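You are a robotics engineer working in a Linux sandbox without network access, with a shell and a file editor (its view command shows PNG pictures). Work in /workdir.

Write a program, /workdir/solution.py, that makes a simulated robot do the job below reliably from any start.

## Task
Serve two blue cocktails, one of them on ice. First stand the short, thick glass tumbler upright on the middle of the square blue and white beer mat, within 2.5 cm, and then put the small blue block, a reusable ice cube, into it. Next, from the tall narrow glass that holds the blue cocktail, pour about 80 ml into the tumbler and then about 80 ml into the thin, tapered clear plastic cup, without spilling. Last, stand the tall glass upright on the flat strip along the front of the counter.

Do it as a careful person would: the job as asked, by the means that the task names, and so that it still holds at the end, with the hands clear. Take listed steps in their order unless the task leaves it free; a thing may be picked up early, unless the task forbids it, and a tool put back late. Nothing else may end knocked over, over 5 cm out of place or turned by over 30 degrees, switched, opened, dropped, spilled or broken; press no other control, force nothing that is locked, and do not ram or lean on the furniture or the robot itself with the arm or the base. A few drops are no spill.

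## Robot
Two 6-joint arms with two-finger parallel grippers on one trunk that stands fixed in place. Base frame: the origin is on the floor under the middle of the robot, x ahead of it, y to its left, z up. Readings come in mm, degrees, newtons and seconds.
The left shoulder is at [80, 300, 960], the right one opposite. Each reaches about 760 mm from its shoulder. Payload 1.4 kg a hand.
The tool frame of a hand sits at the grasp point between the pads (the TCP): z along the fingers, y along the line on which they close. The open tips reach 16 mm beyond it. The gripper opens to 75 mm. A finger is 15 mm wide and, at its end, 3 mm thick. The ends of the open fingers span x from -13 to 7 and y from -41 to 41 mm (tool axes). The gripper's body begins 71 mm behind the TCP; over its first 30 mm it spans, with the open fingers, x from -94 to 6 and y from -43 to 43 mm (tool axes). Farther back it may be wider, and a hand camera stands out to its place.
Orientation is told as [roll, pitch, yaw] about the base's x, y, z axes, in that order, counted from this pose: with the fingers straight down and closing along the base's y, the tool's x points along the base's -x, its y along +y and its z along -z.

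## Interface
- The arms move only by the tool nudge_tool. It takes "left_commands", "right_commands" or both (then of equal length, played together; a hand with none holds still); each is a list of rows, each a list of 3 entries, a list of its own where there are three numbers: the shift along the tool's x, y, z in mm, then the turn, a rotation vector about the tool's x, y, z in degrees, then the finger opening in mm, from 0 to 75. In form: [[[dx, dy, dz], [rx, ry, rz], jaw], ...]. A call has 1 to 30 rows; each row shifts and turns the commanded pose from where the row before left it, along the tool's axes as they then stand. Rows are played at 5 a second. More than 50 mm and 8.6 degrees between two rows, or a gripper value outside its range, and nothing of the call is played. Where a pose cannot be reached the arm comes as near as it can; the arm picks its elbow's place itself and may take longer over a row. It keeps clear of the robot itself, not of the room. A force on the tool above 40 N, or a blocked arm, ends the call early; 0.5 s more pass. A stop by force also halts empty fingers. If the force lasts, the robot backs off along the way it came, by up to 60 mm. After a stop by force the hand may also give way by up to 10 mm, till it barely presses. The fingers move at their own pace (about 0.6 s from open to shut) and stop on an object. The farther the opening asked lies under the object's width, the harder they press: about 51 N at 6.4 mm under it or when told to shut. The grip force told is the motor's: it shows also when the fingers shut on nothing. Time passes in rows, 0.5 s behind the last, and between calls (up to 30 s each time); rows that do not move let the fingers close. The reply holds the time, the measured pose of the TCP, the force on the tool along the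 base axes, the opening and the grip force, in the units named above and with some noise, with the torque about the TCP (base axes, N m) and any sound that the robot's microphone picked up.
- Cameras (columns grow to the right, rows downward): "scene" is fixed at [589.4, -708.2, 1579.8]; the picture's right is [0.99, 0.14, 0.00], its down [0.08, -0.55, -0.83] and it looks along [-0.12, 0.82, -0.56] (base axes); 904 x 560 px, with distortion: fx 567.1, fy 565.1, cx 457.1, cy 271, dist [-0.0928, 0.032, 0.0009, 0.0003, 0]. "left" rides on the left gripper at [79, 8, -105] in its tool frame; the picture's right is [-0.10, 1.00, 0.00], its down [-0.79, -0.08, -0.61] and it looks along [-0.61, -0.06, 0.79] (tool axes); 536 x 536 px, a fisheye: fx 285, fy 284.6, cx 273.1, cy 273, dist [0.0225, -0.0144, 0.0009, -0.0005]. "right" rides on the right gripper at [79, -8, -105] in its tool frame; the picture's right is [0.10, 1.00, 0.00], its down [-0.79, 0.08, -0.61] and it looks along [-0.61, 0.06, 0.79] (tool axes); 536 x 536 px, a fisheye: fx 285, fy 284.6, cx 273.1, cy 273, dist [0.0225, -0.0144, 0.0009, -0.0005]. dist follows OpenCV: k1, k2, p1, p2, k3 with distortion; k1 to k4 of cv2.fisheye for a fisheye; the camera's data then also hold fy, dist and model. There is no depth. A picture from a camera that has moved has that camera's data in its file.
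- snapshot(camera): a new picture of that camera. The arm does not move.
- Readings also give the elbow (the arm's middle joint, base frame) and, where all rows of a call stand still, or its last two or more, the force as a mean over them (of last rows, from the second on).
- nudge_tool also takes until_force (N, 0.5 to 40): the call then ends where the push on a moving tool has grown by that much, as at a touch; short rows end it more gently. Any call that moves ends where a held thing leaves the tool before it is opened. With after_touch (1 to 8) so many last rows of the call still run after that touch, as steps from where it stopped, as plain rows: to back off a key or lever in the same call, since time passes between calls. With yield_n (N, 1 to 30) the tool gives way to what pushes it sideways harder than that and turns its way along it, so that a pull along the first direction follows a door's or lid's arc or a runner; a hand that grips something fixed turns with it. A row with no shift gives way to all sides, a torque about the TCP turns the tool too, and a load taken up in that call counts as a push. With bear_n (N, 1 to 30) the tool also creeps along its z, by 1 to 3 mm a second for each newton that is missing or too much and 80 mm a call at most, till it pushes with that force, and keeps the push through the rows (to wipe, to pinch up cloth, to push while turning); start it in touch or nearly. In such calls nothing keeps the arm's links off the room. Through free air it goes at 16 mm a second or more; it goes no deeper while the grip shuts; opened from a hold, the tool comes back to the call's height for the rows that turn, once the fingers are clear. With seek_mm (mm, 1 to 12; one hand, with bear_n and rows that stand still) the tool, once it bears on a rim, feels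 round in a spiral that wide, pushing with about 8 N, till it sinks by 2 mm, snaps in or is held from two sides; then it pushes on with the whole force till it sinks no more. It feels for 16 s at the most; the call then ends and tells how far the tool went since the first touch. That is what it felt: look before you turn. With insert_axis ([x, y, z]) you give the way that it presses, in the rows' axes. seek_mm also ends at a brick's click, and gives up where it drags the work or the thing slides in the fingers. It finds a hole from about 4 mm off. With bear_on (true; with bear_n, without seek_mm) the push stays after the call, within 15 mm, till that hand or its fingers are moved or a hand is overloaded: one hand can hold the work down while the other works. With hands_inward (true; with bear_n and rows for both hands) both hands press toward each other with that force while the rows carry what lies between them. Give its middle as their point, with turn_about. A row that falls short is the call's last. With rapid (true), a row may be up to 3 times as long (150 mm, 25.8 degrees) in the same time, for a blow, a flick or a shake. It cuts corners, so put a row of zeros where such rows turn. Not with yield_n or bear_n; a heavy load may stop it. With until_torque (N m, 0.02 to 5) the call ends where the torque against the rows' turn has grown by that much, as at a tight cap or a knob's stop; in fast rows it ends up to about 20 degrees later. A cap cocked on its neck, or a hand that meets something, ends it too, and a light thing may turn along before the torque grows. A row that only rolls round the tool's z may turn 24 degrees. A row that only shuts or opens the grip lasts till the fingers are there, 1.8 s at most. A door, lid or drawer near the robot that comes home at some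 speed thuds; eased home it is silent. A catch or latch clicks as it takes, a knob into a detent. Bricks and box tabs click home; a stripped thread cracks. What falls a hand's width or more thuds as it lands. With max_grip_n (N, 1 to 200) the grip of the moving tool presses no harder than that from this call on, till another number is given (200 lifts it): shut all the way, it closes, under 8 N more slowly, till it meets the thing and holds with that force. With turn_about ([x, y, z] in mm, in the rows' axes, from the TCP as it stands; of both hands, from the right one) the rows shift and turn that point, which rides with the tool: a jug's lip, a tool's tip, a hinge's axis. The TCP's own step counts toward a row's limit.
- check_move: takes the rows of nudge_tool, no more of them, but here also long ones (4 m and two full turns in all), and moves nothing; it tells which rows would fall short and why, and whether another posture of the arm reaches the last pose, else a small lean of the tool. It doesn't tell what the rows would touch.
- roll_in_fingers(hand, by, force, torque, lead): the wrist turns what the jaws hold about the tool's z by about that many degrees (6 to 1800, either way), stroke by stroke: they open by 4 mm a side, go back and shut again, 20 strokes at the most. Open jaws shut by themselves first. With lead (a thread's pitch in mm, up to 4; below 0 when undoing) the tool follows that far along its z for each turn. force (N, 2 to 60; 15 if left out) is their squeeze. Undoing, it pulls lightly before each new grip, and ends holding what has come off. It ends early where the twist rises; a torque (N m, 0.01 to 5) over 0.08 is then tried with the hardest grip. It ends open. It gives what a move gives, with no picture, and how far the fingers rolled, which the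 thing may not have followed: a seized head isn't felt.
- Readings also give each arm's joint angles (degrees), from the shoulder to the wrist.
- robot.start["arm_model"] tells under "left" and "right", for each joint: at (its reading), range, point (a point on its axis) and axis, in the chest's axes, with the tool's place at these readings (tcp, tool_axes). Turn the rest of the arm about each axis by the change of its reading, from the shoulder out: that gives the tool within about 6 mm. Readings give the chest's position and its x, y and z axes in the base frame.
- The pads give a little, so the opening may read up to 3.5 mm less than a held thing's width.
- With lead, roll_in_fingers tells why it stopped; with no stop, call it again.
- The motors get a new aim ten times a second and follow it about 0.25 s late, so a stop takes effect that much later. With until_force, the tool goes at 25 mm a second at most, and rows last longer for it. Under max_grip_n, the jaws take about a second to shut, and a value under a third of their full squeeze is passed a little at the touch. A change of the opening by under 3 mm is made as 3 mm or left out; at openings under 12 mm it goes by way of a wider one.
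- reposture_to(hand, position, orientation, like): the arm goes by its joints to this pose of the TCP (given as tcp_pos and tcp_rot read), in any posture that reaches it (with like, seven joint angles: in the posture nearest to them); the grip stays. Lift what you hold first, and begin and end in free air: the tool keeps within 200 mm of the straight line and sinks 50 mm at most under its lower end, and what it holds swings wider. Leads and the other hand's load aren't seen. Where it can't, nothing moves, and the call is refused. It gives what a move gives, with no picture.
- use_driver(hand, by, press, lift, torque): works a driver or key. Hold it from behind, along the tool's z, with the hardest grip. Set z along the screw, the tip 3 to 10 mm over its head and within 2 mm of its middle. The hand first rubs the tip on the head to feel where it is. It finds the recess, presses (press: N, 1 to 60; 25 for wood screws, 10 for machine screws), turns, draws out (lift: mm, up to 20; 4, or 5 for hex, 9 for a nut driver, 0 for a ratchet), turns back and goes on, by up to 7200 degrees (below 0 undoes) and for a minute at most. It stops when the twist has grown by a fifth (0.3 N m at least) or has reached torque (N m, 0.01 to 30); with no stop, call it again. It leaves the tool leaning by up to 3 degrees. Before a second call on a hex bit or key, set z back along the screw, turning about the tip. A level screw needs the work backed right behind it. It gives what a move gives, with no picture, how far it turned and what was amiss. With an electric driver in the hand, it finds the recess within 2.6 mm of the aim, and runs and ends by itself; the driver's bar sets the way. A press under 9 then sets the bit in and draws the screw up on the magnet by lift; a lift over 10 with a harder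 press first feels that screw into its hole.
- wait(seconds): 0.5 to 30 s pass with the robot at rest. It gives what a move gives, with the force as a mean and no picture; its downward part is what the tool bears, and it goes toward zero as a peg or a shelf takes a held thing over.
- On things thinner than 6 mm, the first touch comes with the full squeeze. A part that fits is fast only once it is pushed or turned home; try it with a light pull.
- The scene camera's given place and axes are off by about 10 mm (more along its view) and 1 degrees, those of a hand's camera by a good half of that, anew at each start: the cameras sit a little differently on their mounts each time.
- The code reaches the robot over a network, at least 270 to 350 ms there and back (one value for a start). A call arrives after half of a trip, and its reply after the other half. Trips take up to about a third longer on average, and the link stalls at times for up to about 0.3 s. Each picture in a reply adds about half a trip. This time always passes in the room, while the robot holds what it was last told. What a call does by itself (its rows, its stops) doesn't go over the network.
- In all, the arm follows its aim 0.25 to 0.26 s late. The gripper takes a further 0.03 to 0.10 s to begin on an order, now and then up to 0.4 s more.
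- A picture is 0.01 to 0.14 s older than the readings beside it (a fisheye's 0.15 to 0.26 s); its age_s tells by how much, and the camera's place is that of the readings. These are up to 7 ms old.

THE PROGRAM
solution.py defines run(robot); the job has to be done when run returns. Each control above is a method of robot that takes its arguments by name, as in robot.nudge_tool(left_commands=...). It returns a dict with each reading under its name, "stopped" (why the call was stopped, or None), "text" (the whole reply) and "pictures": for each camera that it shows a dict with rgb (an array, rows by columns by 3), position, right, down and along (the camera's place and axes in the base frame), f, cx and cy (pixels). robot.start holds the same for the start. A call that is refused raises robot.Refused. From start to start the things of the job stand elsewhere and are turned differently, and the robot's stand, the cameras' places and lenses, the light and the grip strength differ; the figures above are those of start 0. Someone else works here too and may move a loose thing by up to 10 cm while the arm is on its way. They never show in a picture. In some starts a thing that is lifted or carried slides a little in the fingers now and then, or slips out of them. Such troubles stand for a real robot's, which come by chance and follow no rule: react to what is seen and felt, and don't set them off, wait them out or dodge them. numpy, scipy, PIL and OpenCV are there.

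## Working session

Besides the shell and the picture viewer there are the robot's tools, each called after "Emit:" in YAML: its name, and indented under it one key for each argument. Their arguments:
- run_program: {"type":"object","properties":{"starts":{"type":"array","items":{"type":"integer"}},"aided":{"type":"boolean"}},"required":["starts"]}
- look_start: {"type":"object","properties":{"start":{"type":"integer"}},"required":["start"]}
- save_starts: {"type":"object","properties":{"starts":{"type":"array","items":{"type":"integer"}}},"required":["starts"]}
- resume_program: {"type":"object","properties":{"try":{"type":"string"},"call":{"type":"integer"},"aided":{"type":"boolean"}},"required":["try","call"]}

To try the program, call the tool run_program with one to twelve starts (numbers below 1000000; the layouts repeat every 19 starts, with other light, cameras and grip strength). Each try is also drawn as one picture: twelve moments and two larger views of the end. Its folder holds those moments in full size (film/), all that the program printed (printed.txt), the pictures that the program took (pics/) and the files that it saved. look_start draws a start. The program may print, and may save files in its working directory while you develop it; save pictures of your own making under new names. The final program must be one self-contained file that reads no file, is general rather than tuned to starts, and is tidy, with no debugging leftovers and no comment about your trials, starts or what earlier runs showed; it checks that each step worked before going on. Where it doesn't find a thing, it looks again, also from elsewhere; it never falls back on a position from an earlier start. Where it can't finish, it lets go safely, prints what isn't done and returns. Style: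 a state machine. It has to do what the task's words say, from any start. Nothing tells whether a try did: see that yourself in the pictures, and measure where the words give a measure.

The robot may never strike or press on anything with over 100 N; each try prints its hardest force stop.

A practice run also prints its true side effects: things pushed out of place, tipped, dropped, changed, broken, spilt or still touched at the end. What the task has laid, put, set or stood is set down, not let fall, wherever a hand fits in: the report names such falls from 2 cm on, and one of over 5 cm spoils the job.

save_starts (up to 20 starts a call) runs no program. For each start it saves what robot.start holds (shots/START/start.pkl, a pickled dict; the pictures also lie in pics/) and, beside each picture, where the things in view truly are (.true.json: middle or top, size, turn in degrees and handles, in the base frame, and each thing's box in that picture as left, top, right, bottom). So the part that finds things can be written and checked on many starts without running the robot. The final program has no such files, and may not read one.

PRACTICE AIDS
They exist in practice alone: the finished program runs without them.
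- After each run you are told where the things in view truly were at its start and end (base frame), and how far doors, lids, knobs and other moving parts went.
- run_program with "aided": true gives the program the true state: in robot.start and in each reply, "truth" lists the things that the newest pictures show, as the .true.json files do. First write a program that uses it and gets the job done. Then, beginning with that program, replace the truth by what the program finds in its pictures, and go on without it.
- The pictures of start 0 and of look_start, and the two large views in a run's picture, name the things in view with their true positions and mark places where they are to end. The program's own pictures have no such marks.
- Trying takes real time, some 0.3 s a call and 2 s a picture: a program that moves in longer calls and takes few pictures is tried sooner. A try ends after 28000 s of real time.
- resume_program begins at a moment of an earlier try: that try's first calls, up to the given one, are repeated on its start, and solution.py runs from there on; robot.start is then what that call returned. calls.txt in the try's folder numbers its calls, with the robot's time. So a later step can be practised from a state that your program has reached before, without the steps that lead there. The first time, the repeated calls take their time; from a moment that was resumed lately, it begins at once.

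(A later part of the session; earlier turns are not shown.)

View /tmp/a.png

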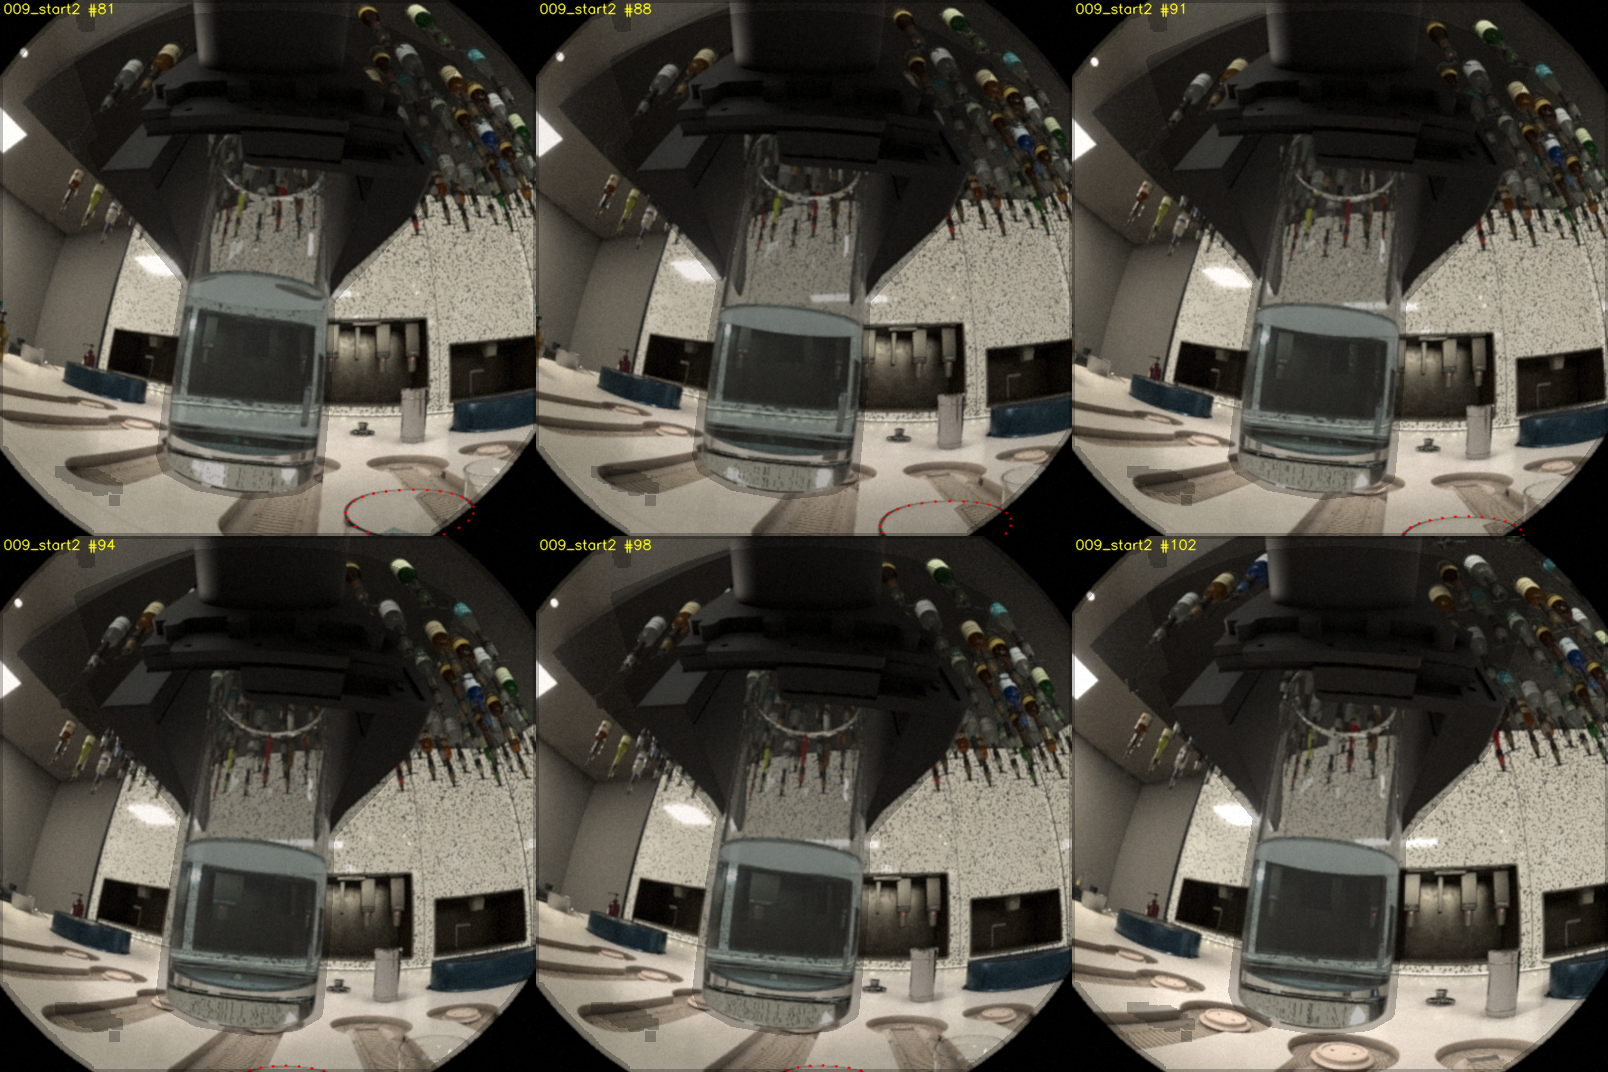

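```bash
cd /workdir && for s in 4 6 13; do dev/notes.sh 'cup|SETBACK' runs/009_start$s | grep -v GAUGE | cut -c1-110 | sed 's/score //; s/map-true//' | head -34; done; dev/notes.sh 'cup|SETBACK' runs/009_start9 | grep -v GAUGE | cut -c1-110 | sed 's/score //; s/map-true//' | head -24
```

```text
### runs/009_start4
#13 t26 -- search cup
#15 t30 saw right cup 1.01 z 0.5 tilt [-0. -1.3] d 288  [5.1 1.9]
#55 t103 saw right cup 0.99 z -7.5 tilt [-0.2 0.5] d 401  [4.3 4.8]
#66 t123 saw right cup 0.92 z -3.7 tilt [-0.1 0.6] d 403  [4.2 4.9]
#100 t198 -- inspect cup
#102 t202 miss right cup span 70
#102 t202 miss right cup span 260
#105 t206 miss right cup span 70
#105 t206 miss right cup span 260
#108 t211 miss right cup span 70
#108 t211 miss right cup span 260
#109 t211 SETBACK the cup can't be seen where it stood
#111 t215 -- search cup
#113 t219 miss right cup span 260
#115 t224 miss right cup span 260
#117 t229 miss right cup span 260
#119 t235 saw right cup 0.69 z 5.0 tilt [3.5 -3.3] d 306  [-29.6 -18.7]
#119 t235 -- inspect cup
#121 t239 miss right cup span 83
#121 t239 miss right cup span 260
#124 t243 miss right cup span 83
#124 t243 miss right cup span 260
#127 t247 saw right cup 0.60 z -11.9 tilt [-0.4 -0.1] d 298  [0.6 2.9]
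#127 t247 -- inspect cup
#129 t250 miss right cup span 86
#129 t250 miss right cup span 260
#132 t256 saw right cup 0.91 z -0.9 tilt [-0.5 -0.2] d 263  [2.1 2.6]
#138 t278 -- inspect cup
#139 t278 saw right cup 0.81 z -0.3 tilt [0.6 0.4] d 254  [3.2 4. ]
#146 t301 -- inspect cup
#147 t301 saw right cup 0.98 z -0.7 tilt [0.1 -0.5] d 263  [2.7 4.8]
#154 t323 -- inspect cup
#155 t323 saw right cup 0.98 z -0.3 tilt [-0.5 0.1] d 264  [2.9 4.4]
### runs/009_start6
#12 t22 -- search cup
#15 t31 miss right cup span 260
#18 t41 miss left cup span 260
#20 t48 miss left cup span 260
#22 t51 miss left cup span 260
#25 t61 miss right cup span 260
#28 t71 miss left cup span 260
#31 t79 miss right cup span 260
#33 t86 miss right cup span 260
#36 t98 miss left cup span 260
#39 t106 miss right cup span 260
#42 t116 miss left cup span 260
#42 t116 SETBACK the cup can't be found
#44 t121 -- search cup
#47 t130 saw right cup 0.77 z -0.0 tilt [-0.8 -2.2] d 296  [-4.4 -4.7]
#87 t209 saw right cup 0.93 z -4.7 tilt [-0.8 -0.8] d 346  [-1.8 -4.5]
#117 t276 SETBACK the right hand was stopped: stopped in row 19 (right hand): the arm was blocked; the command
#144 t344 -- inspect cup
#146 t350 saw right cup 1.00 z -3.9 tilt [0.7 -0.1] d 260  [-2.6 -4.6]
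#152 t372 -- inspect cup
#153 t372 saw right cup 1.00 z -0.0 tilt [1. -0.4] d 249  [-2.7 -4.6]
#159 t393 -- inspect cup
#160 t393 saw right cup 0.96 z -0.2 tilt [0.9 0. ] d 251  [-2.7 -5.7]
#170 t413 saw right cup 0.71 z 2.8 tilt [0. 0.9] d 348  [-5.8 -6.4]
#172 t418 END {'tumbler': 79.80, 'cup': 74.18} 41.91
### runs/009_start13
#11 t22 -- search cup
#13 t27 saw right cup 0.88 z -1.3 tilt [0.3 -1.2] d 260  [11.3 -3.4]
#18 t41 saw left cup 0.69 z -1.8 tilt [-0.4 0.2] d 390  [7.8 -2.3]
#70 t139 saw right cup 0.93 z -3.9 tilt [0. 0.3] d 387  [10.2 -1.9]
#98 t211 -- inspect cup
#100 t217 miss right cup span 68
#100 t217 miss right cup span 260
#103 t222 miss right cup span 68
#103 t222 miss right cup span 260
#106 t227 miss right cup span 68
#106 t227 miss right cup span 260
#107 t227 SETBACK the cup can't be seen where it stood
#109 t230 -- search cup
#110 t230 miss right cup span 260
#112 t240 miss right cup span 260
#114 t246 miss right cup span 260
#116 t250 miss right cup span 260
#118 t255 miss right cup span 260
#120 t261 miss right cup span 260
#122 t266 miss right cup span 260
#124 t273 miss right cup span 260
#126 t281 miss right cup span 260
#129 t291 miss right cup span 260
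#129 t291 SETBACK the cup can't be found
#131 t294 -- search cup
#133 t303 miss right cup span 260
#135 t310 miss right cup span 260
#137 t315 miss right cup span 260
#139 t319 miss right cup span 260
#141 t324 miss right cup span 260
#143 t330 miss right cup span 260
#145 t335 miss right cup span 260
#147 t342 miss right cup span 260
### runs/009_start9
#10 t20 -- search cup
#11 t20 miss left cup span 260
#14 t34 saw right cup 0.93 z -1.2 tilt [-0.4 -2.5] d 263  [7.1 -0.1]
#72 t147 saw right cup 0.59 z -2.8 tilt [0.5 -1.8] d 358  [6.7 2.5]
#103 t232 -- inspect cup
#105 t237 miss right cup span 68
#105 t237 miss right cup span 260
#108 t242 miss right cup span 68
#108 t242 miss right cup span 260
#111 t247 miss right cup span 68
#111 t247 miss right cup span 260
#112 t247 SETBACK the cup can't be seen where it stood
#114 t250 -- search cup
#116 t256 miss right cup span 260
#118 t261 miss right cup span 260
#120 t266 miss right cup span 260
#122 t272 miss right cup span 260
#124 t277 miss right cup span 260
#126 t282 miss right cup span 260
#128 t288 miss right cup span 260
#130 t295 miss right cup span 260
#130 t295 SETBACK the cup can't be found
#132 t298 -- search cup
```

```bash
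cd /workdir && python3 - <<'E'
s=open('dev/show.py').read()
s=s.replace('''"""show.py run name n n n: pictures of a run with the mapped outline of a thing"""''','''"""show.py name run:n,n,n run:n ...: pictures with the mapped outline of a thing"""''')
s=s.replace("run='runs/'+sys.argv[1]; name=sys.argv[2]; ns=[int(a) for a in sys.argv[3:]]; ims=[]","name=sys.argv[1]; ims=[]")
s=s.replace("for r,h,v,T in replay(m,run,lambda r:r['n'] in ns):","for a,(r,h,v,T) in ((a.split(':')[0],x) for a in sys.argv[2:] for x in replay(m,'runs/'+a.split(':')[0],lambda r:str(r['n']) in a.split(':')[1].split(','))):")
s=s.replace("(sys.argv[1],r['n'])","(a,r['n'])")
s=s.replace("    im=big(v,1);","    if h: print(a,r['n'],'aim-pose',*[x.round(1) for x in h.error()],'trim',r['hands'][h.name]['trim'].round(1))\n    im=big(v,1);")
open('dev/show.py','w').write(s)
E
python3 dev/show.py cup 009_start4:102,105 009_start13:100,103 009_start9:105 009_start6:15
```

```text
009_start4 102 aim-pose [  3.9  -2.4 -24.9] [ 0.1  3.2 -0.4] trim [-0.  -0.8 -0.5  0.8 -0.1 -0. ]
009_start4 105 aim-pose [ -1.3   2.4 -17. ] [-0.1  2.6  0.1] trim [-0.  -0.8 -0.5  0.8 -0.1 -0. ]
009_start13 100 aim-pose [  5.5  -0.1 -20.1] [-0.6  2.4  0.5] trim [ 0.1 -0.8 -0.1  1.2  0.6  0.2]
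009_start13 103 aim-pose [  6.1  -1.7 -23.8] [-0.6  2.2  0.6] trim [ 0.1 -0.8 -0.1  1.2  0.6  0.2]
009_start9 105 aim-pose [  4.4  -1.1 -28.9] [-1.1  3.3  0.1] trim [ 0.1 -1.2  0.2  0.1  0.2  0.3]
009_start6 15 aim-pose [1.3 3.6 3.7] [-0.2 -0.5  0.7] trim [0. 0. 0. 0. 0. 0.]
```

View /tmp/a.png

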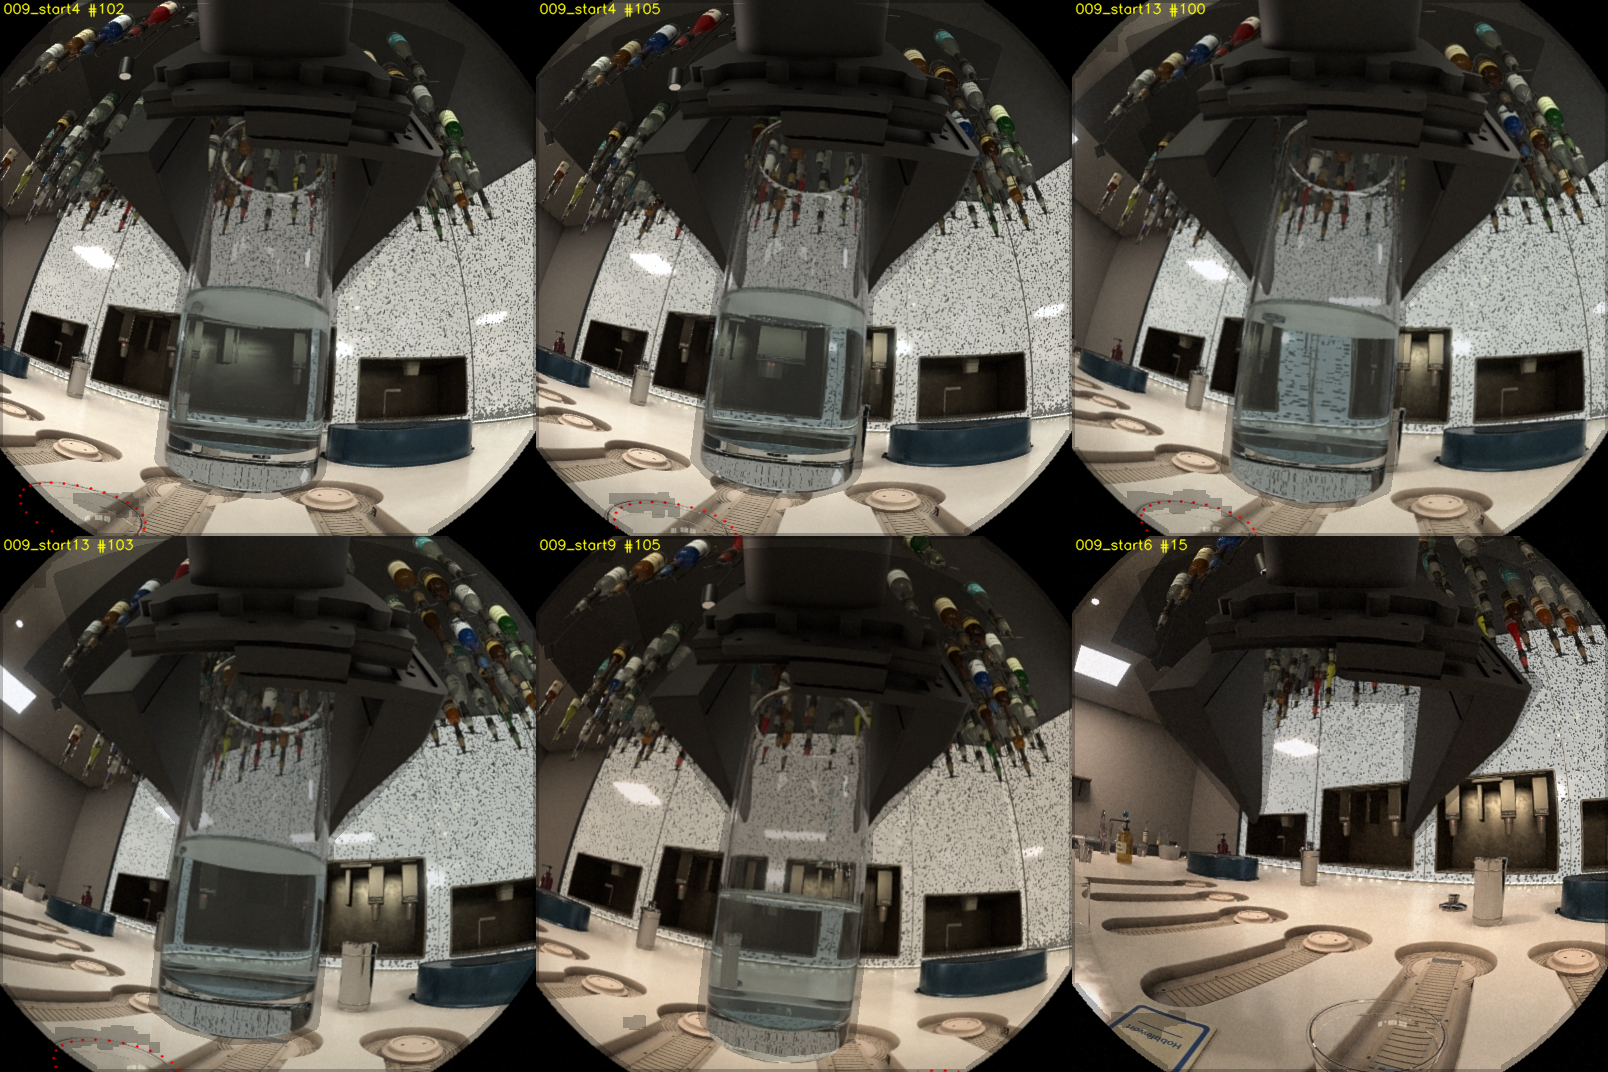

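```bash
cd /workdir && cat dev/tstiff.py; cat > /tmp/t.py <<'E'
import sys; sys.path.insert(0,'/workdir/dev')
from runv import *
m=module()
for run,ns in (('009_start6',(114,115,116,117,118)),('009_start8',(86,87,88,96,97,98,99))):
    log=pickle.load(open('runs/'+run+'/log.pkl','rb')); r0=types.SimpleNamespace(start=dict(log[0],pictures={c:load(f'runs/{run}/pics/000_{c}.png') for c in('left','right')})); h=m.Hand(r0,'right',-1)
    for r in log:
        if r['n'] in ns and 'right_tcp_pos' in r:
            S=r['hands']['right']; c=h.arm.posture(*S['command'])[0]
            print(run[4:],r['n'],r['call'][:5],len(r['kw'].get('right_commands',[])),'t%.1f'%r['time'],'J',np.delete(r['right_joint angles'],2),'cmd',c.round(0),'p',np.round(r['right_tcp_pos']),'F',np.round(r['right_contact_force']),bool(r['stopped']))
print(h.arm.limits.T)
E
python3 /tmp/t.py
```

```text
from runv import *
from scipy.spatial.transform import Rotation as Ro
m=module(); rows=[]
for run in sorted(glob.glob('/workdir/runs/*_start*')):
    if int(os.path.basename(run)[:3])<int(sys.argv[1]) or not os.path.exists(run+'/log.pkl'): continue
    log=pickle.load(open(run+'/log.pkl','rb')); st=log[0]
    ARM={h:m.Arm(st['arm_model'][h],np.array(st['chest position']),sg) for h,sg in(('left',1),('right',-1))}; prev={}
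    for r in log[1:]:
        if r['call']!='nudge_tool': continue
        h=[k for k in r['kw'] if k.endswith('commands')][0][:-9]; H=r['hands'][h]; a=ARM[h]
        p=np.array(r[h+'_tcp_pos']); A=Ro.from_euler('xyz',r[h+'_tcp_rot'],degrees=True).as_matrix()@m.FINGERS_DOWN
        q=a.posture(p,A)[0]; c=a.posture(*H['command'])[0]; dq=c-prev.get(h,c); prev[h]=c
        if 'set_down' in r['tag'] or 'grip' in r['tag']: continue
        n=H['load'][0] if H['load'] else 'none'; w=m.SHAPES[n].weight if H['load'] else 0
        if n=='glass' and r['volume']: w-=(215-r['volume'])*.0098
        tau=a.give(p,A,w,H['centre'])*a.STIFFNESS/1000; tau0=a.give(p,A,5,np.array([-30,0,-100.]))*a.STIFFNESS/1000
        rows.append((n,q-c,tau,np.tanh(dq/2),tau0,os.path.basename(run)))
N=np.array([r[0] for r in rows]); E,T,S,T0=(np.array([r[i] for r in rows]) for i in(1,2,3,4))
for j in range(6):
    X=np.c_[[T[:,j]*(N==n) for n in('tumbler','cube','glass')]+[S[:,j],T0[:,j],np.ones(len(N))]].T
    k=np.linalg.lstsq(X,E[:,j],rcond=None)[0]; print(j,'k',1/(k[:3]+1e-9),'fric',k[3].round(2),'own',(k[4]*T0[:,j].mean()).round(2),'c',k[5].round(2),'rms',np.std(E[:,j]-X@k).round(2),np.std(E[:,j]).round(2))
start6 114 nudge 4 t262.9 J [21.9 29.6 80.8  3.4 64.5 46.8] cmd [22. 28. 79. -1. 63. 49.] p [ 562.   10. 1048.] F [-7. -1. -7.] False
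start6 115 nudge 19 t267.5 J [19.7 31.8 78.2  4.4 57.3 56.7] cmd [19. 31. 77.  0. 55. 59.] p [ 562.    8. 1055.] F [-6. -2. -6.] False
start6 116 wait 0 t270.3 J [19.7 31.8 78.2  4.4 57.3 56.7] cmd [19. 31. 77.  0. 55. 59.] p [ 562.    8. 1055.] F [-7. -2. -6.] False
start6 117 nudge 19 t275.5 J [ 37.   19.9  80.1   6.6 100.3   0.8] cmd [ 37.  16.  77.  -4. 101.   0.] p [ 538.   24. 1115.] F [ 1.  0. -2.] True
start6 118 wait 0 t276.8 J [ 37.   19.9  80.1   6.6 100.3   0.8] cmd [ 37.  18.  79.   1. 101.   1.] p [ 538.   24. 1114.] F [ 0.  1. -2.] False
start8 87 nudge 6 t171.5 J [ 46.3  38.8  52.   17.7 103.4   5.3] cmd [ 46.  35.  50.   6. 103.   5.] p [ 528.  140. 1105.] F [ 2.  3. -4.] True
start8 88 wait 0 t172.9 J [ 46.3  38.8  52.1  17.7 103.4   5.2] cmd [ 46.  37.  50.  12. 104.   5.] p [ 528.  140. 1105.] F [ 0.  2. -1.] False
start8 96 nudge 19 t196.7 J [ 45.6  38.4  57.   12.5 102.6   5.8] cmd [ 46.  33.  54.   2. 103.   6.] p [ 535.  139. 1089.] F [ 1.  1. -2.] True
start8 97 wait 0 t198.0 J [ 45.6  38.4  57.   12.5 102.6   5.8] cmd [ 46.  36.  55.   7. 103.   6.] p [ 535.  139. 1088.] F [ 1.  1. -2.] False
start8 98 nudge 8 t201.1 J [41.4 37.7 59.7 10.9 95.3  3.7] cmd [41. 32. 57. -1. 95.  4.] p [ 553.  118. 1080.] F [ 1.  1. -2.] True
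start8 99 wait 0 t202.4 J [41.4 37.7 59.7 10.9 95.3  3.7] cmd [41. 35. 58.  5. 96.  4.] p [ 553.  118. 1079.] F [ 1.  1. -2.] False
[[-148.    -88.     25.75  -88.      2.   -118.  ]
 [ 173.    118.    175.     88.    178.    118.  ]]
```

```bash
cd /workdir && python3 dev/tstiff.py 9; cat > /tmp/t.py <<'E'
import sys; sys.path.insert(0,'/workdir/dev')
from runv import *
from scipy.spatial.transform import Rotation as Ro
m=module()
for run in sorted(glob.glob('runs/00[89]*')):
    log=pickle.load(open(run+'/log.pkl','rb')); o=[]
    for r in log[1:400]:
        if r['call']!='nudge_tool': continue
        h=[k for k in r['kw'] if k.endswith('commands')][0][:-9]; H=r['hands'][h]
        if not H['load'] or H['load'][0]!='glass': continue
        p=np.array(r[h+'_tcp_pos']); A=Ro.from_euler('xyz',r[h+'_tcp_rot'],degrees=True).as_matrix()@m.FINGERS_DOWN
        o.append((round(np.linalg.norm(p-H['command'][0])),round(np.linalg.norm(m.turn_vector(A.T@H['command'][1])),1),r['n'],'STOP' if r['stopped'] else ''))
    o.sort(reverse=True); print(run[5:],*[' '.join(map(str,x))+'|' for x in o[:5]],'median',np.median([x[0] for x in o]))
log=pickle.load(open('runs/009_start8/log.pkl','rb')); print(log[87]['text'][:600]); print(np.round([a+b for a,b,c in log[87]['kw']['right_commands']],1))
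E
python3 /tmp/t.py
```

```text
0 k [1.e+09 1.e+09 1.e+09] fric -0.22 own 0.0 c 0.04 rms 0.26 0.29
1 k [64.59 19.51 61.95] fric -0.59 own -0.57 c 0.14 rms 0.8 1.4
2 k [  87.35 -204.67  107.91] fric -0.53 own 2.6 c -2.18 rms 0.94 1.23
3 k [10.45  5.19 11.06] fric -0.64 own -0.26 c 0.49 rms 1.18 2.41
4 k [8.02 3.94 9.36] fric -0.31 own 0.0 c 0.09 rms 0.39 0.84
5 k [19.24  0.7   4.39] fric -0.31 own 0.07 c 0.08 rms 0.45 0.82
008_start0 69 11.5 120 | 68 11.0 119 | 67 10.1 151 | 67 9.7 152 | 65 10.2 139 | median 44.0
008_start1 59 9.9 93 | 59 8.9 117 | 58 9.6 94 | 55 8.4 118 | 54 9.8 82 | median 38.5
008_start17 60 8.7 121 | 59 8.5 122 | 57 10.7 81 | 56 8.3 130 | 53 9.3 80 | median 37.5
008_start5 63 10.8 80 | 60 9.3 79 | 59 8.9 129 | 57 8.7 148 | 56 8.4 120 | median 36.0
009_start0 68 10.8 80 | 67 10.5 81 | 59 8.8 115 | 57 8.5 107 | 54 9.4 91 | median 33.5
009_start10 70 10.6 89 | 66 10.1 97 | 64 9.8 91 | 61 9.0 114 | 57 8.5 121 | median 39.5
009_start11 68 10.9 88 | 62 10.6 83 | 62 10.0 96 | 58 8.7 116 | 56 8.8 124 | median 39.5
009_start13 66 10.3 78 | 64 9.2 193 | 62 9.9 79 | 59 9.8 80 | 58 9.2 177 | median 42.0
009_start15 93 13.9 81 | 91 13.6 82 | 88 14.2 84 | 88 14.0 83 | 87 15.6 78 | median 47.5
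009_start2 58 9.6 80 | 56 9.5 82 | 52 9.4 75 | 51 8.6 87 | 49 9.3 72 | median 41.0
009_start3 62 10.0 83 | 61 9.8 90 | 61 9.7 85 | 60 10.0 74 | 58 9.1 98 | median 36.0
009_start4 61 9.4 112 | 59 9.8 77 | 59 8.8 114 | 58 9.8 78 | 58 9.4 126 | median 39.0
009_start6 102 17.0 117 STOP| 86 12.4 127 | 83 12.2 135 | 80 11.9 137 | 79 12.6 119 | median 54.0
009_start7 57 8.3 112 | 56 8.4 104 | 55 9.7 86 | 55 8.1 106 | 53 9.5 88 | median 34.5
009_start8 125 19.4 98 STOP| 123 18.7 96 STOP| 112 18.4 87 STOP| 92 12.9 100 | 89 12.5 102 | median 62.0
009_start9 63 10.5 79 | 61 9.4 299 | 60 9.2 355 | 60 9.0 175 | 59 9.9 80 | median 42.5
time: 171.5
left_tcp_pos: [298.6, 365.1, 1067.8]
left_tcp_rot: [1.4, -20.4, 15.7]
left_contact_force: [-0.3, -0.7, 0.0]
left_torque: [-0.01, -0.01, 0.0]
left_grip_width: 62.4
left_gripper_force: 0.1
left_joint angles: [-14.3, -11.2, 0.0, 94.2, 76.7, 91.9, 1.3]
left_elbow: [29.9, 292.0, 1219.0]
right_tcp_pos: [528.3, 140.3, 1105.3]
right_tcp_rot: [2.4, -71.9, 29.6]
right_contact_force: [1.6, 2.9, -3.5]
right_torque: [0.15, -0.21, -0.03]
right_grip_width: 61.0
right_gripper_force: 58.9
right_joint angles: [46.3, 38.8, 0.0, 52.0, 17.7, 103.4, 5.3]
right_elbow: [187.9, -166.1, 1166.0]
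right joints
[[-0.2  0.3  0.6 -1.  -0.1 -0.3]
 [-0.9  0.7  1.2 -2.  -0.3 -0.6]
 [-1.2  1.   1.8 -3.  -0.4 -0.9]
 [-1.   0.8  1.9 -3.  -0.4 -0.9]
 [-0.5  0.4  1.3 -2.  -0.2 -0.6]
 [-0.2  0.2  0.6 -1.  -0.1 -0.3]]
```

```bash
cd /workdir && dev/notes.sh '.' runs/009_start8 | awk '/== take_glass/{f=1} f' | head -42 | grep -v 'saw scene' | cut -c1-150; dev/notes.sh 'settled|located|holds' runs/009_start6 | tail -22 | head -12 | cut -c1-150
```

```text
#65 t126 == take_glass
#66 t126 -- pick glass
#68 t133 grip 75.0 -> 75.0 err [-0.4 1.5 -1.2] [-0. 0.1 0.2]
#68 t133 -- inspect glass
#70 t137 saw right glass score 0.99 z 1.0 tilt [0.2 -0.6] d 278 map-true [6. -10.5]
#70 t137 saw right tumbler score 0.84 z 2.9 tilt [-0.8 0.8] d 402 map-true [12.2 -9.4]
#74 t146 settled right at [458. -175. 998.] err [-0. 1.2 2.7] [0.3 -0.5 0. ] trim [-0.1 0.2 -0.5 0.5 0.1 0.3]
#75 t146 located 0.75 shift [-1. -0.2 0.1] grip 94.2 lean [-0.6 0.4 0. ]
#75 t146 last look glass [0.6 -0.6]
#78 t152 settled right at [524. -176. 988.] err [-2.7 -0.7 -3.8] [-0.2 0.8 -0.1] trim [0. 0.4 -0.4 -0.4 0.1 -0.3]
#79 t154 grip 0.0 -> 61.0 err [-2.2 -0.5 -2.8] [-0.1 0.7 0. ]
#81 t160 settled right at [524. -176. 1018.] err [-0.6 0.2 -1.3] [0. 0.3 -0.1] trim [0.2 -0.7 -0.6 0.7 0.3 -0.1]
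#81 t160 holds glass right pitch 75.0 az 0 width 61.0 61.0 foot [89.7 0. 19.9] offsets [-1.3 0.4 0.2 2.7 -0.6 -1.9 9.8 -1.2 3. ]
#81 t160 == plan_pour
#81 t160 == gauge_glass
#81 t160 -- inspect tumbler
#83 t164 miss right tumbler span 67
#83 t164 miss right tumbler span 260
#84 t164 miss scene tumbler span 67
#84 t164 miss scene tumbler span 260
#86 t168 saw right tumbler score 0.89 z 5.7 tilt [0.6 -1.3] d 276 map-true [11.7 -9.8]
#86 t168 located 0.97 shift [-1.5 -0.1 -2.9] grip 89.6 lean [0.1 -0.6 0. ]
#86 t168 level (193.92, 0.78) bounds (120, 320) expected None
#86 t168 GAUGE V 193.9 {'tumbler': 0.0, 'cup': 0.0} lag 1.80
#86 t168 == tip_glass
#87 t172 STOPPED stopped in row 6 (right hand): the arm was blocked; the commanded pose is now the measured one
#87 t172 SETBACK the right hand was stopped: stopped in row 6 (right hand): the arm was blocked; the commanded pose is now the measured one
#87 t172 == recover
#88 t173 == plan_pour
#88 t173 == gauge_glass
#88 t173 -- inspect tumbler
#90 t175 saw right tumbler score 0.86 z 8.4 tilt [3.1 1. ] d 252 map-true [10.9 -10.8]
#90 t175 located 0.92 shift [0.2 -0.1 -1.5] grip 89.5 lean [0.1 -1.4 0. ]
#90 t175 level (193.27, 0.68) bounds (173.92, 213.92) expected 193.92
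#90 t175 GAUGE V 193.3 {'tumbler': 0.0, 'cup': 0.0} lag 1.80
#90 t175 == tip_glass
#93 t184 settled right at [576. 113. 1027.] err [0.4 0. 1.9] [0.1 -0.3 -0.1] trim [-0.1 0.1 -1.5 0.2 0.2 0.7]
#96 t197 STOPPED stopped in row 19 (right hand): the arm was blocked; the commanded pose is now the measured one
#92 t220 settled right at [619. -52. 990.] err [0.2 -1.3 -0.2] [0. 0.1 -0.3] trim [0.2 -1.4 1. -1.5 -0.1 -0.4]
#102 t237 settled right at [439. -188. 998.] err [-0.6 -0.4 0.2] [0. 0.1 -0.2] trim [-0. 0.4 0.7 -0.8 0. -0.2]
#103 t237 located 0.75 shift [0.2 0.9 -4. ] grip 96.3 lean [0.3 -0.6 0. ]
#105 t242 settled right at [498. -170. 988.] err [-1.1 0.7 -1.2] [0.1 0.3 0.2] trim [0.2 0.5 -0.6 -0.5 0.5 0. ]
#109 t251 settled right at [498. -170. 1018.] err [0.2 -1.1 -1.2] [0. -0. -0.3] trim [0.1 -0.7 -0.2 0.9 -0.1 0.2]
#109 t251 holds glass right pitch 75.0 az 16 width 61.4 61.4 foot [86.5 0. 21.9] offsets [0.3 1.1 -0.1 3.9 2.3 2.2 4.8 0.8 2.6]
#111 t254 located 0.94 shift [-0.2 0.8 -2. ] grip 88.5 lean [-0.6 -0.3 0. ]
#114 t263 settled right at [566. 6. 1027.] err [1.4 -0.8 1.6] [0.2 -0.4 -0.2] trim [-0.1 0.9 -0.5 0.6 0.1 0.3]
#120 t279 located 0.92 shift [5.5 -0.9 0.3] grip 93.7 lean [0.3 0.8 -0. ]
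#124 t289 settled right at [571. 4. 1031.] err [-0.6 -0.8 0.7] [-0.1 -0. 0. ] trim [-0.4 -0.1 -1.6 -0.8 0. 1.1]
#129 t302 located 0.87 shift [-1.8 -0.1 5.8] grip 93.2 lean [0.2 6.1 -0. ]
#132 t311 settled right at [573. 6. 1030.] err [0. -0.8 1.5] [0.4 -0.1 -0.2] trim [-0.3 0.3 -1.6 -0.4 -0.2 1. ]
```

```bash
cd /workdir && cat > /tmp/t.py <<'E'
import sys; sys.path.insert(0,'/workdir/dev')
from runv import *
from scipy.spatial.transform import Rotation as Ro
m=module(); allr=[]
for run in sorted(glob.glob('runs/00[89]*')):
    log=pickle.load(open(run+'/log.pkl','rb')); st=log[0]
    ARM={h:m.Arm(st['arm_model'][h],np.array(st['chest position']),sg) for h,sg in(('left',1),('right',-1))}
    for r in log[1:400]:
        if r['call']!='nudge_tool': continue
        h=[k for k in r['kw'] if k.endswith('commands')][0][:-9]; H=r['hands'][h]
        if not H['load'] or H['load'][0]!='glass': continue
        p=np.array(r[h+'_tcp_pos']); A=Ro.from_euler('xyz',r[h+'_tcp_rot'],degrees=True).as_matrix()@m.FINGERS_DOWN
        e=ARM[h].posture(p,A)[0]-ARM[h].posture(*H['command'])[0]
        row=(run[5:],r['n'],len(r['kw'][h+'_commands']),round(np.linalg.norm(p-H['command'][0])),(p-H['command'][0]).round(),e.round(1),round(np.linalg.norm(m.turn_vector(A.T@H['command'][1])),1),np.round(r[h+'_contact_force']),r['stopped'] and 'STOP')
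        if run.endswith(('009_start8','009_start6')) and r['n'] in (82,85,87,112,113,114,115,117) and (run[-1]=='8')==(r['n']<100): print(*row)
        if r['stopped']: break
        allr.append(row)
for k,f in (('pos',lambda r:r[3]),('j2',lambda r:abs(r[5][1])),('j3',lambda r:abs(r[5][2])),('j4',lambda r:abs(r[5][3])),('rot',lambda r:r[6])):
    for r in sorted(allr,key=f)[-2:]: print(k,*r)
E
python3 /tmp/t.py;  dev/notes.sh '.' runs/009_start15 | awk '/== take_cube/{f=1} f' | grep -v 'saw scene' | head -50 | cut -c1-140
```

```text
009_start6 112 4 53 [  0.  -3. -53.] [-0.4  1.3  1.8  6.2 -0.5  0.4] 9.2 [-1. -2. -5.] None
009_start6 113 17 42 [ -3.  -5. -42.] [ 0.1  1.2  1.8  4.1  1.7 -2.2] 6.7 [-6. -2. -6.] None
009_start6 114 4 44 [ -6.  -5. -43.] [ 0.3  1.3  1.8  4.6  1.6 -2.2] 7.1 [-7. -1. -7.] None
009_start6 115 19 40 [ -2.  -4. -39.] [ 0.2  1.2  1.6  4.1  2.3 -2.4] 6.3 [-6. -2. -6.] None
009_start6 117 19 102 [  -2.   -2. -101.] [-0.3  3.7  2.7 10.7 -0.7  0.5] 17.0 [ 1.  0. -2.] STOP
009_start8 82 15 54 [ -0.  -1. -54.] [-0.1  0.8  3.2  4.6  0.   0.2] 8.6 [ 2.  1. -4.] None
009_start8 85 9 50 [ -1.  -1. -50.] [-0.2  0.6  3.2  4.7 -1.  -0.3] 8.7 [ -6.  -7. -10.] None
009_start8 87 6 112 [  -4.    1. -112.] [ 0.3  4.3  2.1 12.1  0.1  0.4] 18.4 [ 2.  3. -4.] STOP
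pos 009_start15 82 6 91 [-11.  10. -90.] [-0.2  0.4  7.2  6.1 -0.7  2.3] 13.6 [-4.  5. -5.] None
pos 009_start15 81 13 93 [-10.  10. -91.] [-0.2  0.8  6.5  6.8 -0.6  1.7] 13.9 [-7.  9. -7.] None
j2 009_start9 176 4 58 [ -3.  -4. -57.] [-0.3  3.1  1.1  4.5 -0.8  0.1] 8.6 [ 0.  0. -7.] None
j2 009_start15 184 7 59 [ -0.  -3. -58.] [-0.1  3.4  0.8  5.1  0.2  0.1] 9.3 [ 3.  2. -5.] None
j3 009_start15 81 13 93 [-10.  10. -91.] [-0.2  0.8  6.5  6.8 -0.6  1.7] 13.9 [-7.  9. -7.] None
j3 009_start15 82 6 91 [-11.  10. -90.] [-0.2  0.4  7.2  6.1 -0.7  2.3] 13.6 [-4.  5. -5.] None
j4 009_start15 80 4 75 [-11.   8. -74.] [-0.1  2.3  1.5 10.4 -0.3  0.9] 14.2 [ 3. -3. -5.] None
j4 009_start15 78 14 87 [-16.  10. -85.] [-0.1  2.2  2.9 10.5 -0.5  0.8] 15.6 [ 0. -1. -7.] None
rot 009_start15 79 5 81 [-13.   8. -79.] [-0.   2.3  2.1 10.3 -0.3  0.9] 14.8 [ 4. -3. -7.] None
rot 009_start15 78 14 87 [-16.  10. -85.] [-0.1  2.2  2.9 10.5 -0.5  0.8] 15.6 [ 0. -1. -7.] None
#65 t125 == take_cube
#66 t125 miss scene glass span 67
#66 t125 miss scene glass span 260
#66 t125 -- pick glass
#67 t128 grip 75.0 -> 74.5 err [3.3 -3.8 32.6] [-2.6 -4.9 0.3]
#67 t128 -- inspect glass
#69 t131 saw left mat score 0.63 z -2.4 tilt [0.3 -0.4] d 367 map-true [5.3 -6.4]
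#69 t131 saw left cube score 0.84 z -2.9 tilt [-0.2 1. ] d 283 map-true [5.2 -5.6]
#69 t131 saw left glass score 0.83 z 0.0 tilt [-0.5 -0.2] d 290 map-true [4.9 -5.3]
#69 t131 saw left tumbler score 0.90 z 2.4 tilt [-0.1 0.4] d 361 map-true [5.4 -6. ]
#73 t140 settled left at [412. 33. 998.] err [1.7 -0.6 6. ] [-0.6 -0.7 0.1] trim [0.3 2.1 -0.4 -6. 1. -0.9]
#74 t140 located 0.76 shift [-2.4 -1.3 1.1] grip 89.8 lean [0.5 0.7 -0. ]
#74 t140 last look glass [1.2 -1.6]
#76 t146 settled left at [465. -8. 988.] err [-0.9 0.6 0.7] [0.1 0.4 -0.3] trim [0.2 1.8 -2. -5.3 0.9 -0.8]
#77 t148 grip 0.0 -> 60.8 err [-0.9 1.2 0.4] [0.1 0.3 -0.2]
#80 t155 settled left at [465. -8. 1018.] err [-2.2 0.7 -5.3] [0.5 0.5 -0.1] trim [0. -0.5 -0.6 -3.8 0.3 -0.9]
#80 t155 holds glass left pitch 75.0 az -37 width 60.8 60.8 foot [84.7 0. 21. ] offsets [0.1 0.2 0.1 -0.5 -0.5 -3.2 1.9 -3.1 1.4]
#80 t155 -- set_down
#82 t160 settled left at [542. -211. 1017.] err [0.4 0.1 -0.9] [0.7 -0.1 -0.1] trim [0.2 1.8 -5. -0.4 0.4 -1.7]
#84 t164 settled left at [542. -211. 993.] err [0.9 0.1 0.4] [-0. -0.2 0.1] trim [0.1 2.2 -4.4 -1.4 0.5 -2.3]
#86 t169 grip 75.0 -> 74.9 err [10.1 -6.5 16.6] [-0.8 -1.9 0.1]
#87 t172 == take_cube
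#88 t172 -- pick cube
#89 t174 grip 62.0 -> 61.6 err [12.8 -7.6 35.9] [-3.3 -5. 0.5]
#89 t174 -- inspect cube
#91 t178 saw left cube score 0.98 z -1.0 tilt [0.1 -0. ] d 173 map-true [4.8 -6.2]
#95 t185 settled left at [480. 86. 1005.] err [-0.9 -0.4 -2.7] [0.2 0.5 -0.1] trim [-0. -1.6 0.5 -4.9 0.5 0.3]
#96 t185 saw left cube score 0.96 z -0.2 tilt [-0.2 -0.1] d 165 map-true [4.9 -6.2]
#96 t185 last look cube [0. 0.]
#99 t192 settled left at [480. 86. 945.] err [0.6 -0.9 1.9] [0.1 -0.1 -0.1] trim [0.1 0.6 -1.1 -4.1 0.5 0.3]
#100 t194 grip 0.0 -> 44.5 err [0.9 -0.5 1.8] [-0.1 -0.1 -0.1]
#102 t198 settled left at [480. 86. 975.] err [-0.3 0.6 -0.4] [-0.1 -0.2 -0. ] trim [0.1 -1.1 -1. -4. 0.5 0.3]
#102 t198 holds cube left pitch 52.0 az -26 width 44.5 44.5 foot [32.9 -0. 27.7] offsets [0.3 0.1 0.1 -0.5 -0.8 -3.2 1.1 -3.7 1.9]
#102 t198 == lower_cube
#102 t198 -- inspect tumbler
#104 t202 saw left tumbler score 0.85 z 2.1 tilt [-0.2 -0. ] d 237 map-true [5. -6.9]
#104 t202 load in hand [33.5 -0. 30.9] [0. 2.5 -0. ]
#104 t202 -- set_down
#106 t207 settled left at [499. 91. 975.] err [0.5 0.1 0.3] [-0.2 0. 0.1] trim [0. -1.5 0.1 -4.8 0.5 0.5]
#108 t211 settled left at [499. 91. 951.] err [1.3 0. -0.2] [0.2 0.3 -0.1] trim [-0.1 -0.1 -0.3 -4.7 0.4 0.7]
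#110 t215 grip 62.0 -> 62.4 err [12. -5.5 5.1] [-1.4 -2.5 0.3]
#111 t218 == take_cube
#112 t218 miss scene mat span 64
#112 t218 miss scene mat span 260
#112 t218 miss scene cube span 74
#112 t218 miss scene cube span 260
#112 t218 miss scene tumbler span 64
#112 t218 miss scene tumbler span 260
#112 t218 -- pick cube
#113 t220 grip 62.0 -> 62.4 err [12.1 -5.7 25.3] [-2.4 -5.1 0.3]
```

```bash
cd /workdir && cat > /tmp/t.py <<'E'
import sys; sys.path.insert(0,'/workdir/dev')
from runv import *
log=pickle.load(open('runs/009_start8/log.pkl','rb'))
c=log[86]['hands']['right']['command']; rows=log[87]['kw']['right_commands']
src='''
import numpy as np, cv2
from scipy.spatial.transform import Rotation as Ro
np.set_printoptions(precision=1,suppress=True,linewidth=200)
P=np.array(%r); A=np.array(%r); ROWS=%r; FD=np.diag([-1.,1,-1])
def run(robot):
    global P,A
    def show(tag,r):
        p=np.array(r['right_tcp_pos']); a=Ro.from_euler('xyz',r['right_tcp_rot'],degrees=True).as_matrix()@FD
        print(tag,'t',r['time'],'p',p,'off %%.1f'%%np.linalg.norm(p-P),'rot %%.1f'%%np.degrees(Ro.from_matrix(a.T@A).magnitude()),r['stopped'] and r['stopped'][:20]); return r
    def play(tag,rows):
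        global P,A
        for s,t,w in rows: P=P+A@s; A=A@Ro.from_rotvec(t,degrees=True).as_matrix()
        r=show(tag,robot.nudge_tool(right_commands=rows))
        if r['stopped']:
            show(' wait',robot.wait(seconds=1.0))
            rot=Ro.from_matrix(A@FD).as_euler('xyz',degrees=True)
            P=P-[0,0,10]
            try:
                r2=show(' repos',robot.reposture_to(hand='right',position=P.tolist(),orientation=rot.tolist(),like=r['right_joint angles'])); print(r2['text'][-200:] if tag=='same' else '')
            except robot.Refused as e: print(e)
        return r
    def up(mm,n): return [[(np.array([0,0,mm/n])@A).tolist(),[0,0,0],0.] for _ in range(n)]
    show('w',robot.wait(seconds=.5))
    for k,row in enumerate(ROWS): play('row%%d'%%k,[row])
    for k in range(5): play('up3x1',up(3,1))
    play('still3',up(0,3)); play('still8',up(0,8))
    play('down',up(-40,4)); play('up40x4',up(40,4))
    play('down',up(-40,4)); play('up40x20',up(40,20))
    play('down',up(-40,4)); play('up50,down10',up(50,10)+up(-10,2))
    play('down',up(-40,4)); play('up40x10+still',up(40,10)+up(0,6))
'''%(c[0].tolist(),c[1].tolist(),rows)
open('solution.py','w').write(src)
E
python3 /tmp/t.py
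```

```text
(no output)
```

Emit:
resume_program:
  try: "009_start8"
  call: 86

```text
start 8: the program ran to its end; ended at 237 s after 40 calls; force stops 0; side effects: spoon glass is still touched; picture: runs/010_start8/film.png
truly, at the start (base frame, mm): tumbler middle [507.0, 293.0, 946.0], turned -108.0 degrees; beer mat middle [625.0, 74.0, 901.0], turned -111.0 degrees; small block middle [405.0, 222.0, 922.0], turned -81.0 degrees; tall glass middle [517.0, -165.0, 975.0], turned 86.0 degrees; plastic cup middle [700.0, -305.0, 933.0], turned -90.0 degrees; counter front strip top [510.0, 100.0, 900.0], turned -90.0 degrees; fifth lane key middle [403.0, -305.0, 775.0], slid to -0.0 (shut 0.0, open 5.0); second lane key middle [403.0, 421.0, 775.0], slid to -0.0 (shut 0.0, open 5.0); third lane key middle [403.0, 186.0, 775.0], slid to -0.0 (shut 0.0, open 5.0); fourth lane key middle [403.0, -57.0, 775.0], slid to -0.0 (shut 0.0, open 5.0); sixth lane key middle [403.0, -548.0, 775.0], slid to -0.0 (shut 0.0, open 5.0); first lane key middle [403.0, 662.0, 775.0], slid to -0.0 (shut 0.0, open 5.0); fifth cup carrier middle [701.0, -305.0, 886.0], slid to 334.8 (shut 0.0, open 335.0)
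truly, at the end (base frame, mm): tumbler middle [625.0, 74.0, 948.0], turned -125.0 degrees; beer mat middle [625.0, 74.0, 901.0], turned -111.0 degrees; small block middle [625.0, 75.0, 936.0], turned -118.0 degrees; tall glass middle [533.0, 134.0, 1032.0], turned 118.0 degrees; plastic cup middle [700.0, -305.0, 933.0], turned -90.0 degrees; counter front strip top [510.0, 100.0, 900.0], turned -90.0 degrees; third lane key middle [403.0, 186.0, 775.0], slid to -0.0 (shut 0.0, open 5.0); second lane key middle [403.0, 421.0, 775.0], slid to -0.0 (shut 0.0, open 5.0); fourth lane key middle [403.0, -57.0, 775.0], slid to -0.0 (shut 0.0, open 5.0); first lane key middle [403.0, 662.0, 775.0], slid to -0.0 (shut 0.0, open 5.0)
truly, parts that move: fifth lane key slides from 0 (shut) to 5 (open) mm: -0 at the start, -0 to -0 on the way, -0 at the end; second lane key slides from 0 (shut) to 5 (open) mm: -0 at the start, -0 to -0 on the way, -0 at the end; third lane key slides from 0 (shut) to 5 (open) mm: -0 at the start, -0 to -0 on the way, -0 at the end; fourth lane key slides from 0 (shut) to 5 (open) mm: -0 at the start, -0 to -0 on the way, -0 at the end; sixth lane key slides from 0 (shut) to 5 (open) mm: -0 at the start, -0 to -0 on the way, -0 at the end; first lane key slides from 0 (shut) to 5 (open) mm: -0 at the start, -0 to -0 on the way, -0 at the end; fifth cup carrier slides from 0 (shut) to 335 (open) mm: 334.8 at the start, 334.8 to 334.8 on the way, 334.8 at the end; third cup carrier slides from 0 (shut) to 318 (open) mm: 0 at the start, 0 to 0 on the way, 0 at the end
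.5 rot 9.4 None
row2 t 173.1 p [ 530.3  140.3 1146.8] off 68.7 rot 10.5 None
row3 t 174.8 p [ 526.2  139.4 1104.9] off 111.6 rot 18.0 stopped in row 1 (ri
 wait t 176.6 p [ 526.2  139.4 1104.6] off 111.9 rot 18.0 None
 repos t 177.7 p [ 533.1  144.1 1129. ] off 77.7 rot 11.5 None

row4 t 178.8 p [ 533.2  143.6 1137. ] off 70.2 rot 10.8 None
row5 t 180.0 p [ 534.1  144.3 1135.8] off 71.6 rot 10.8 None
up3x1 t 181.5 p [ 528.   140.3 1099.5] off 110.8 rot 17.9 stopped in row 1 (ri
 wait t 183.5 p [ 527.9  140.3 1099.1] off 111.2 rot 18.0 None
 repos t 184.6 p [ 534.8  145.4 1121.4] off 79.1 rot 11.5 None

up3x1 t 186.2 p [ 527.7  140.4 1085.9] off 117.4 rot 18.4 stopped in row 1 (ri
 wait t 188.0 p [ 527.7  140.4 1085.5] off 117.8 rot 18.5 None
 repos t 189.1 p [ 533.7  143.6 1117.9] off 75.5 rot 11.5 None

up3x1 t 190.6 p [ 527.2  139.9 1079.5] off 116.8 rot 18.5 stopped in row 1 (ri
 wait t 192.5 p [ 527.2  139.7 1078.6] off 117.7 rot 18.7 None
 repos t 193.6 p [ 532.5  144.7 1106.5] off 79.9 rot 12.0 None

up3x1 t 195.1 p [ 526.9  139.2 1071.7] off 117.7 rot 18.4 stopped in row 1 (ri
 wait t 196.9 p [ 526.9  139.2 1071.3] off 118.1 rot 18.5 None
 repos t 198.0 p [ 532.6  142.9 1104.4] off 74.9 rot 11.2 None

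up3x1 t 199.6 p [ 525.7  138.8 1064.1] off 118.3 rot 18.4 stopped in row 1 (ri
 wait t 201.4 p [ 525.7  138.8 1063.2] off 119.2 rot 18.6 None
 repos t 202.5 p [ 531.6  144.3 1096.8] off 75.6 rot 11.2 None

still3 t 204.0 p [ 532.   142.6 1098.9] off 73.4 rot 11.0 None
still8 t 206.4 p [ 532.   142.5 1098.9] off 73.4 rot 11.0 None
down t 208.1 p [ 528.7  139.4 1062.2] off 70.1 rot 10.9 None
up40x4 t 209.7 p [ 530.5  141.1 1105.1] off 67.2 rot 9.9 None
down t 211.3 p [ 528.1  139.5 1062.6] off 69.8 rot 10.9 None
up40x20 t 216.7 p [ 524.1  135.6 1063.4] off 109.2 rot 17.4 stopped in row 20 (r
 wait t 218.5 p [ 524.1  135.6 1063. ] off 109.6 rot 17.5 None
 repos t 219.6 p [ 531.6  142.7 1087.2] off 75.1 rot 11.1 None

down t 221.2 p [ 528.5  138.7 1051.7] off 70.6 rot 11.0 None
up50,down10 t 224.4 p [ 531.1  141.5 1099.1] off 63.2 rot 10.1 None
down t 226.6 p [ 520.7  132.5 1010.7] off 112.3 rot 18.5 stopped in row 4 (ri
 wait t 228.4 p [ 520.7  132.5 1010.7] off 112.3 rot 18.5 None
 repos t 229.6 p [ 529.2  138.4 1038.5] off 73.8 rot 11.2 None

up40x10+still t 234.1 p [ 524.1  134.6 1037.9] off 114.7 rot 17.9 stopped in row 16 (r
 wait t 235.9 p [ 523.9  134.7 1036.9] off 115.7 rot 18.1 None
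 repos t 237.0 p [ 530.5  140.9 1068.3] off 74.0 rot 11.2 None
```

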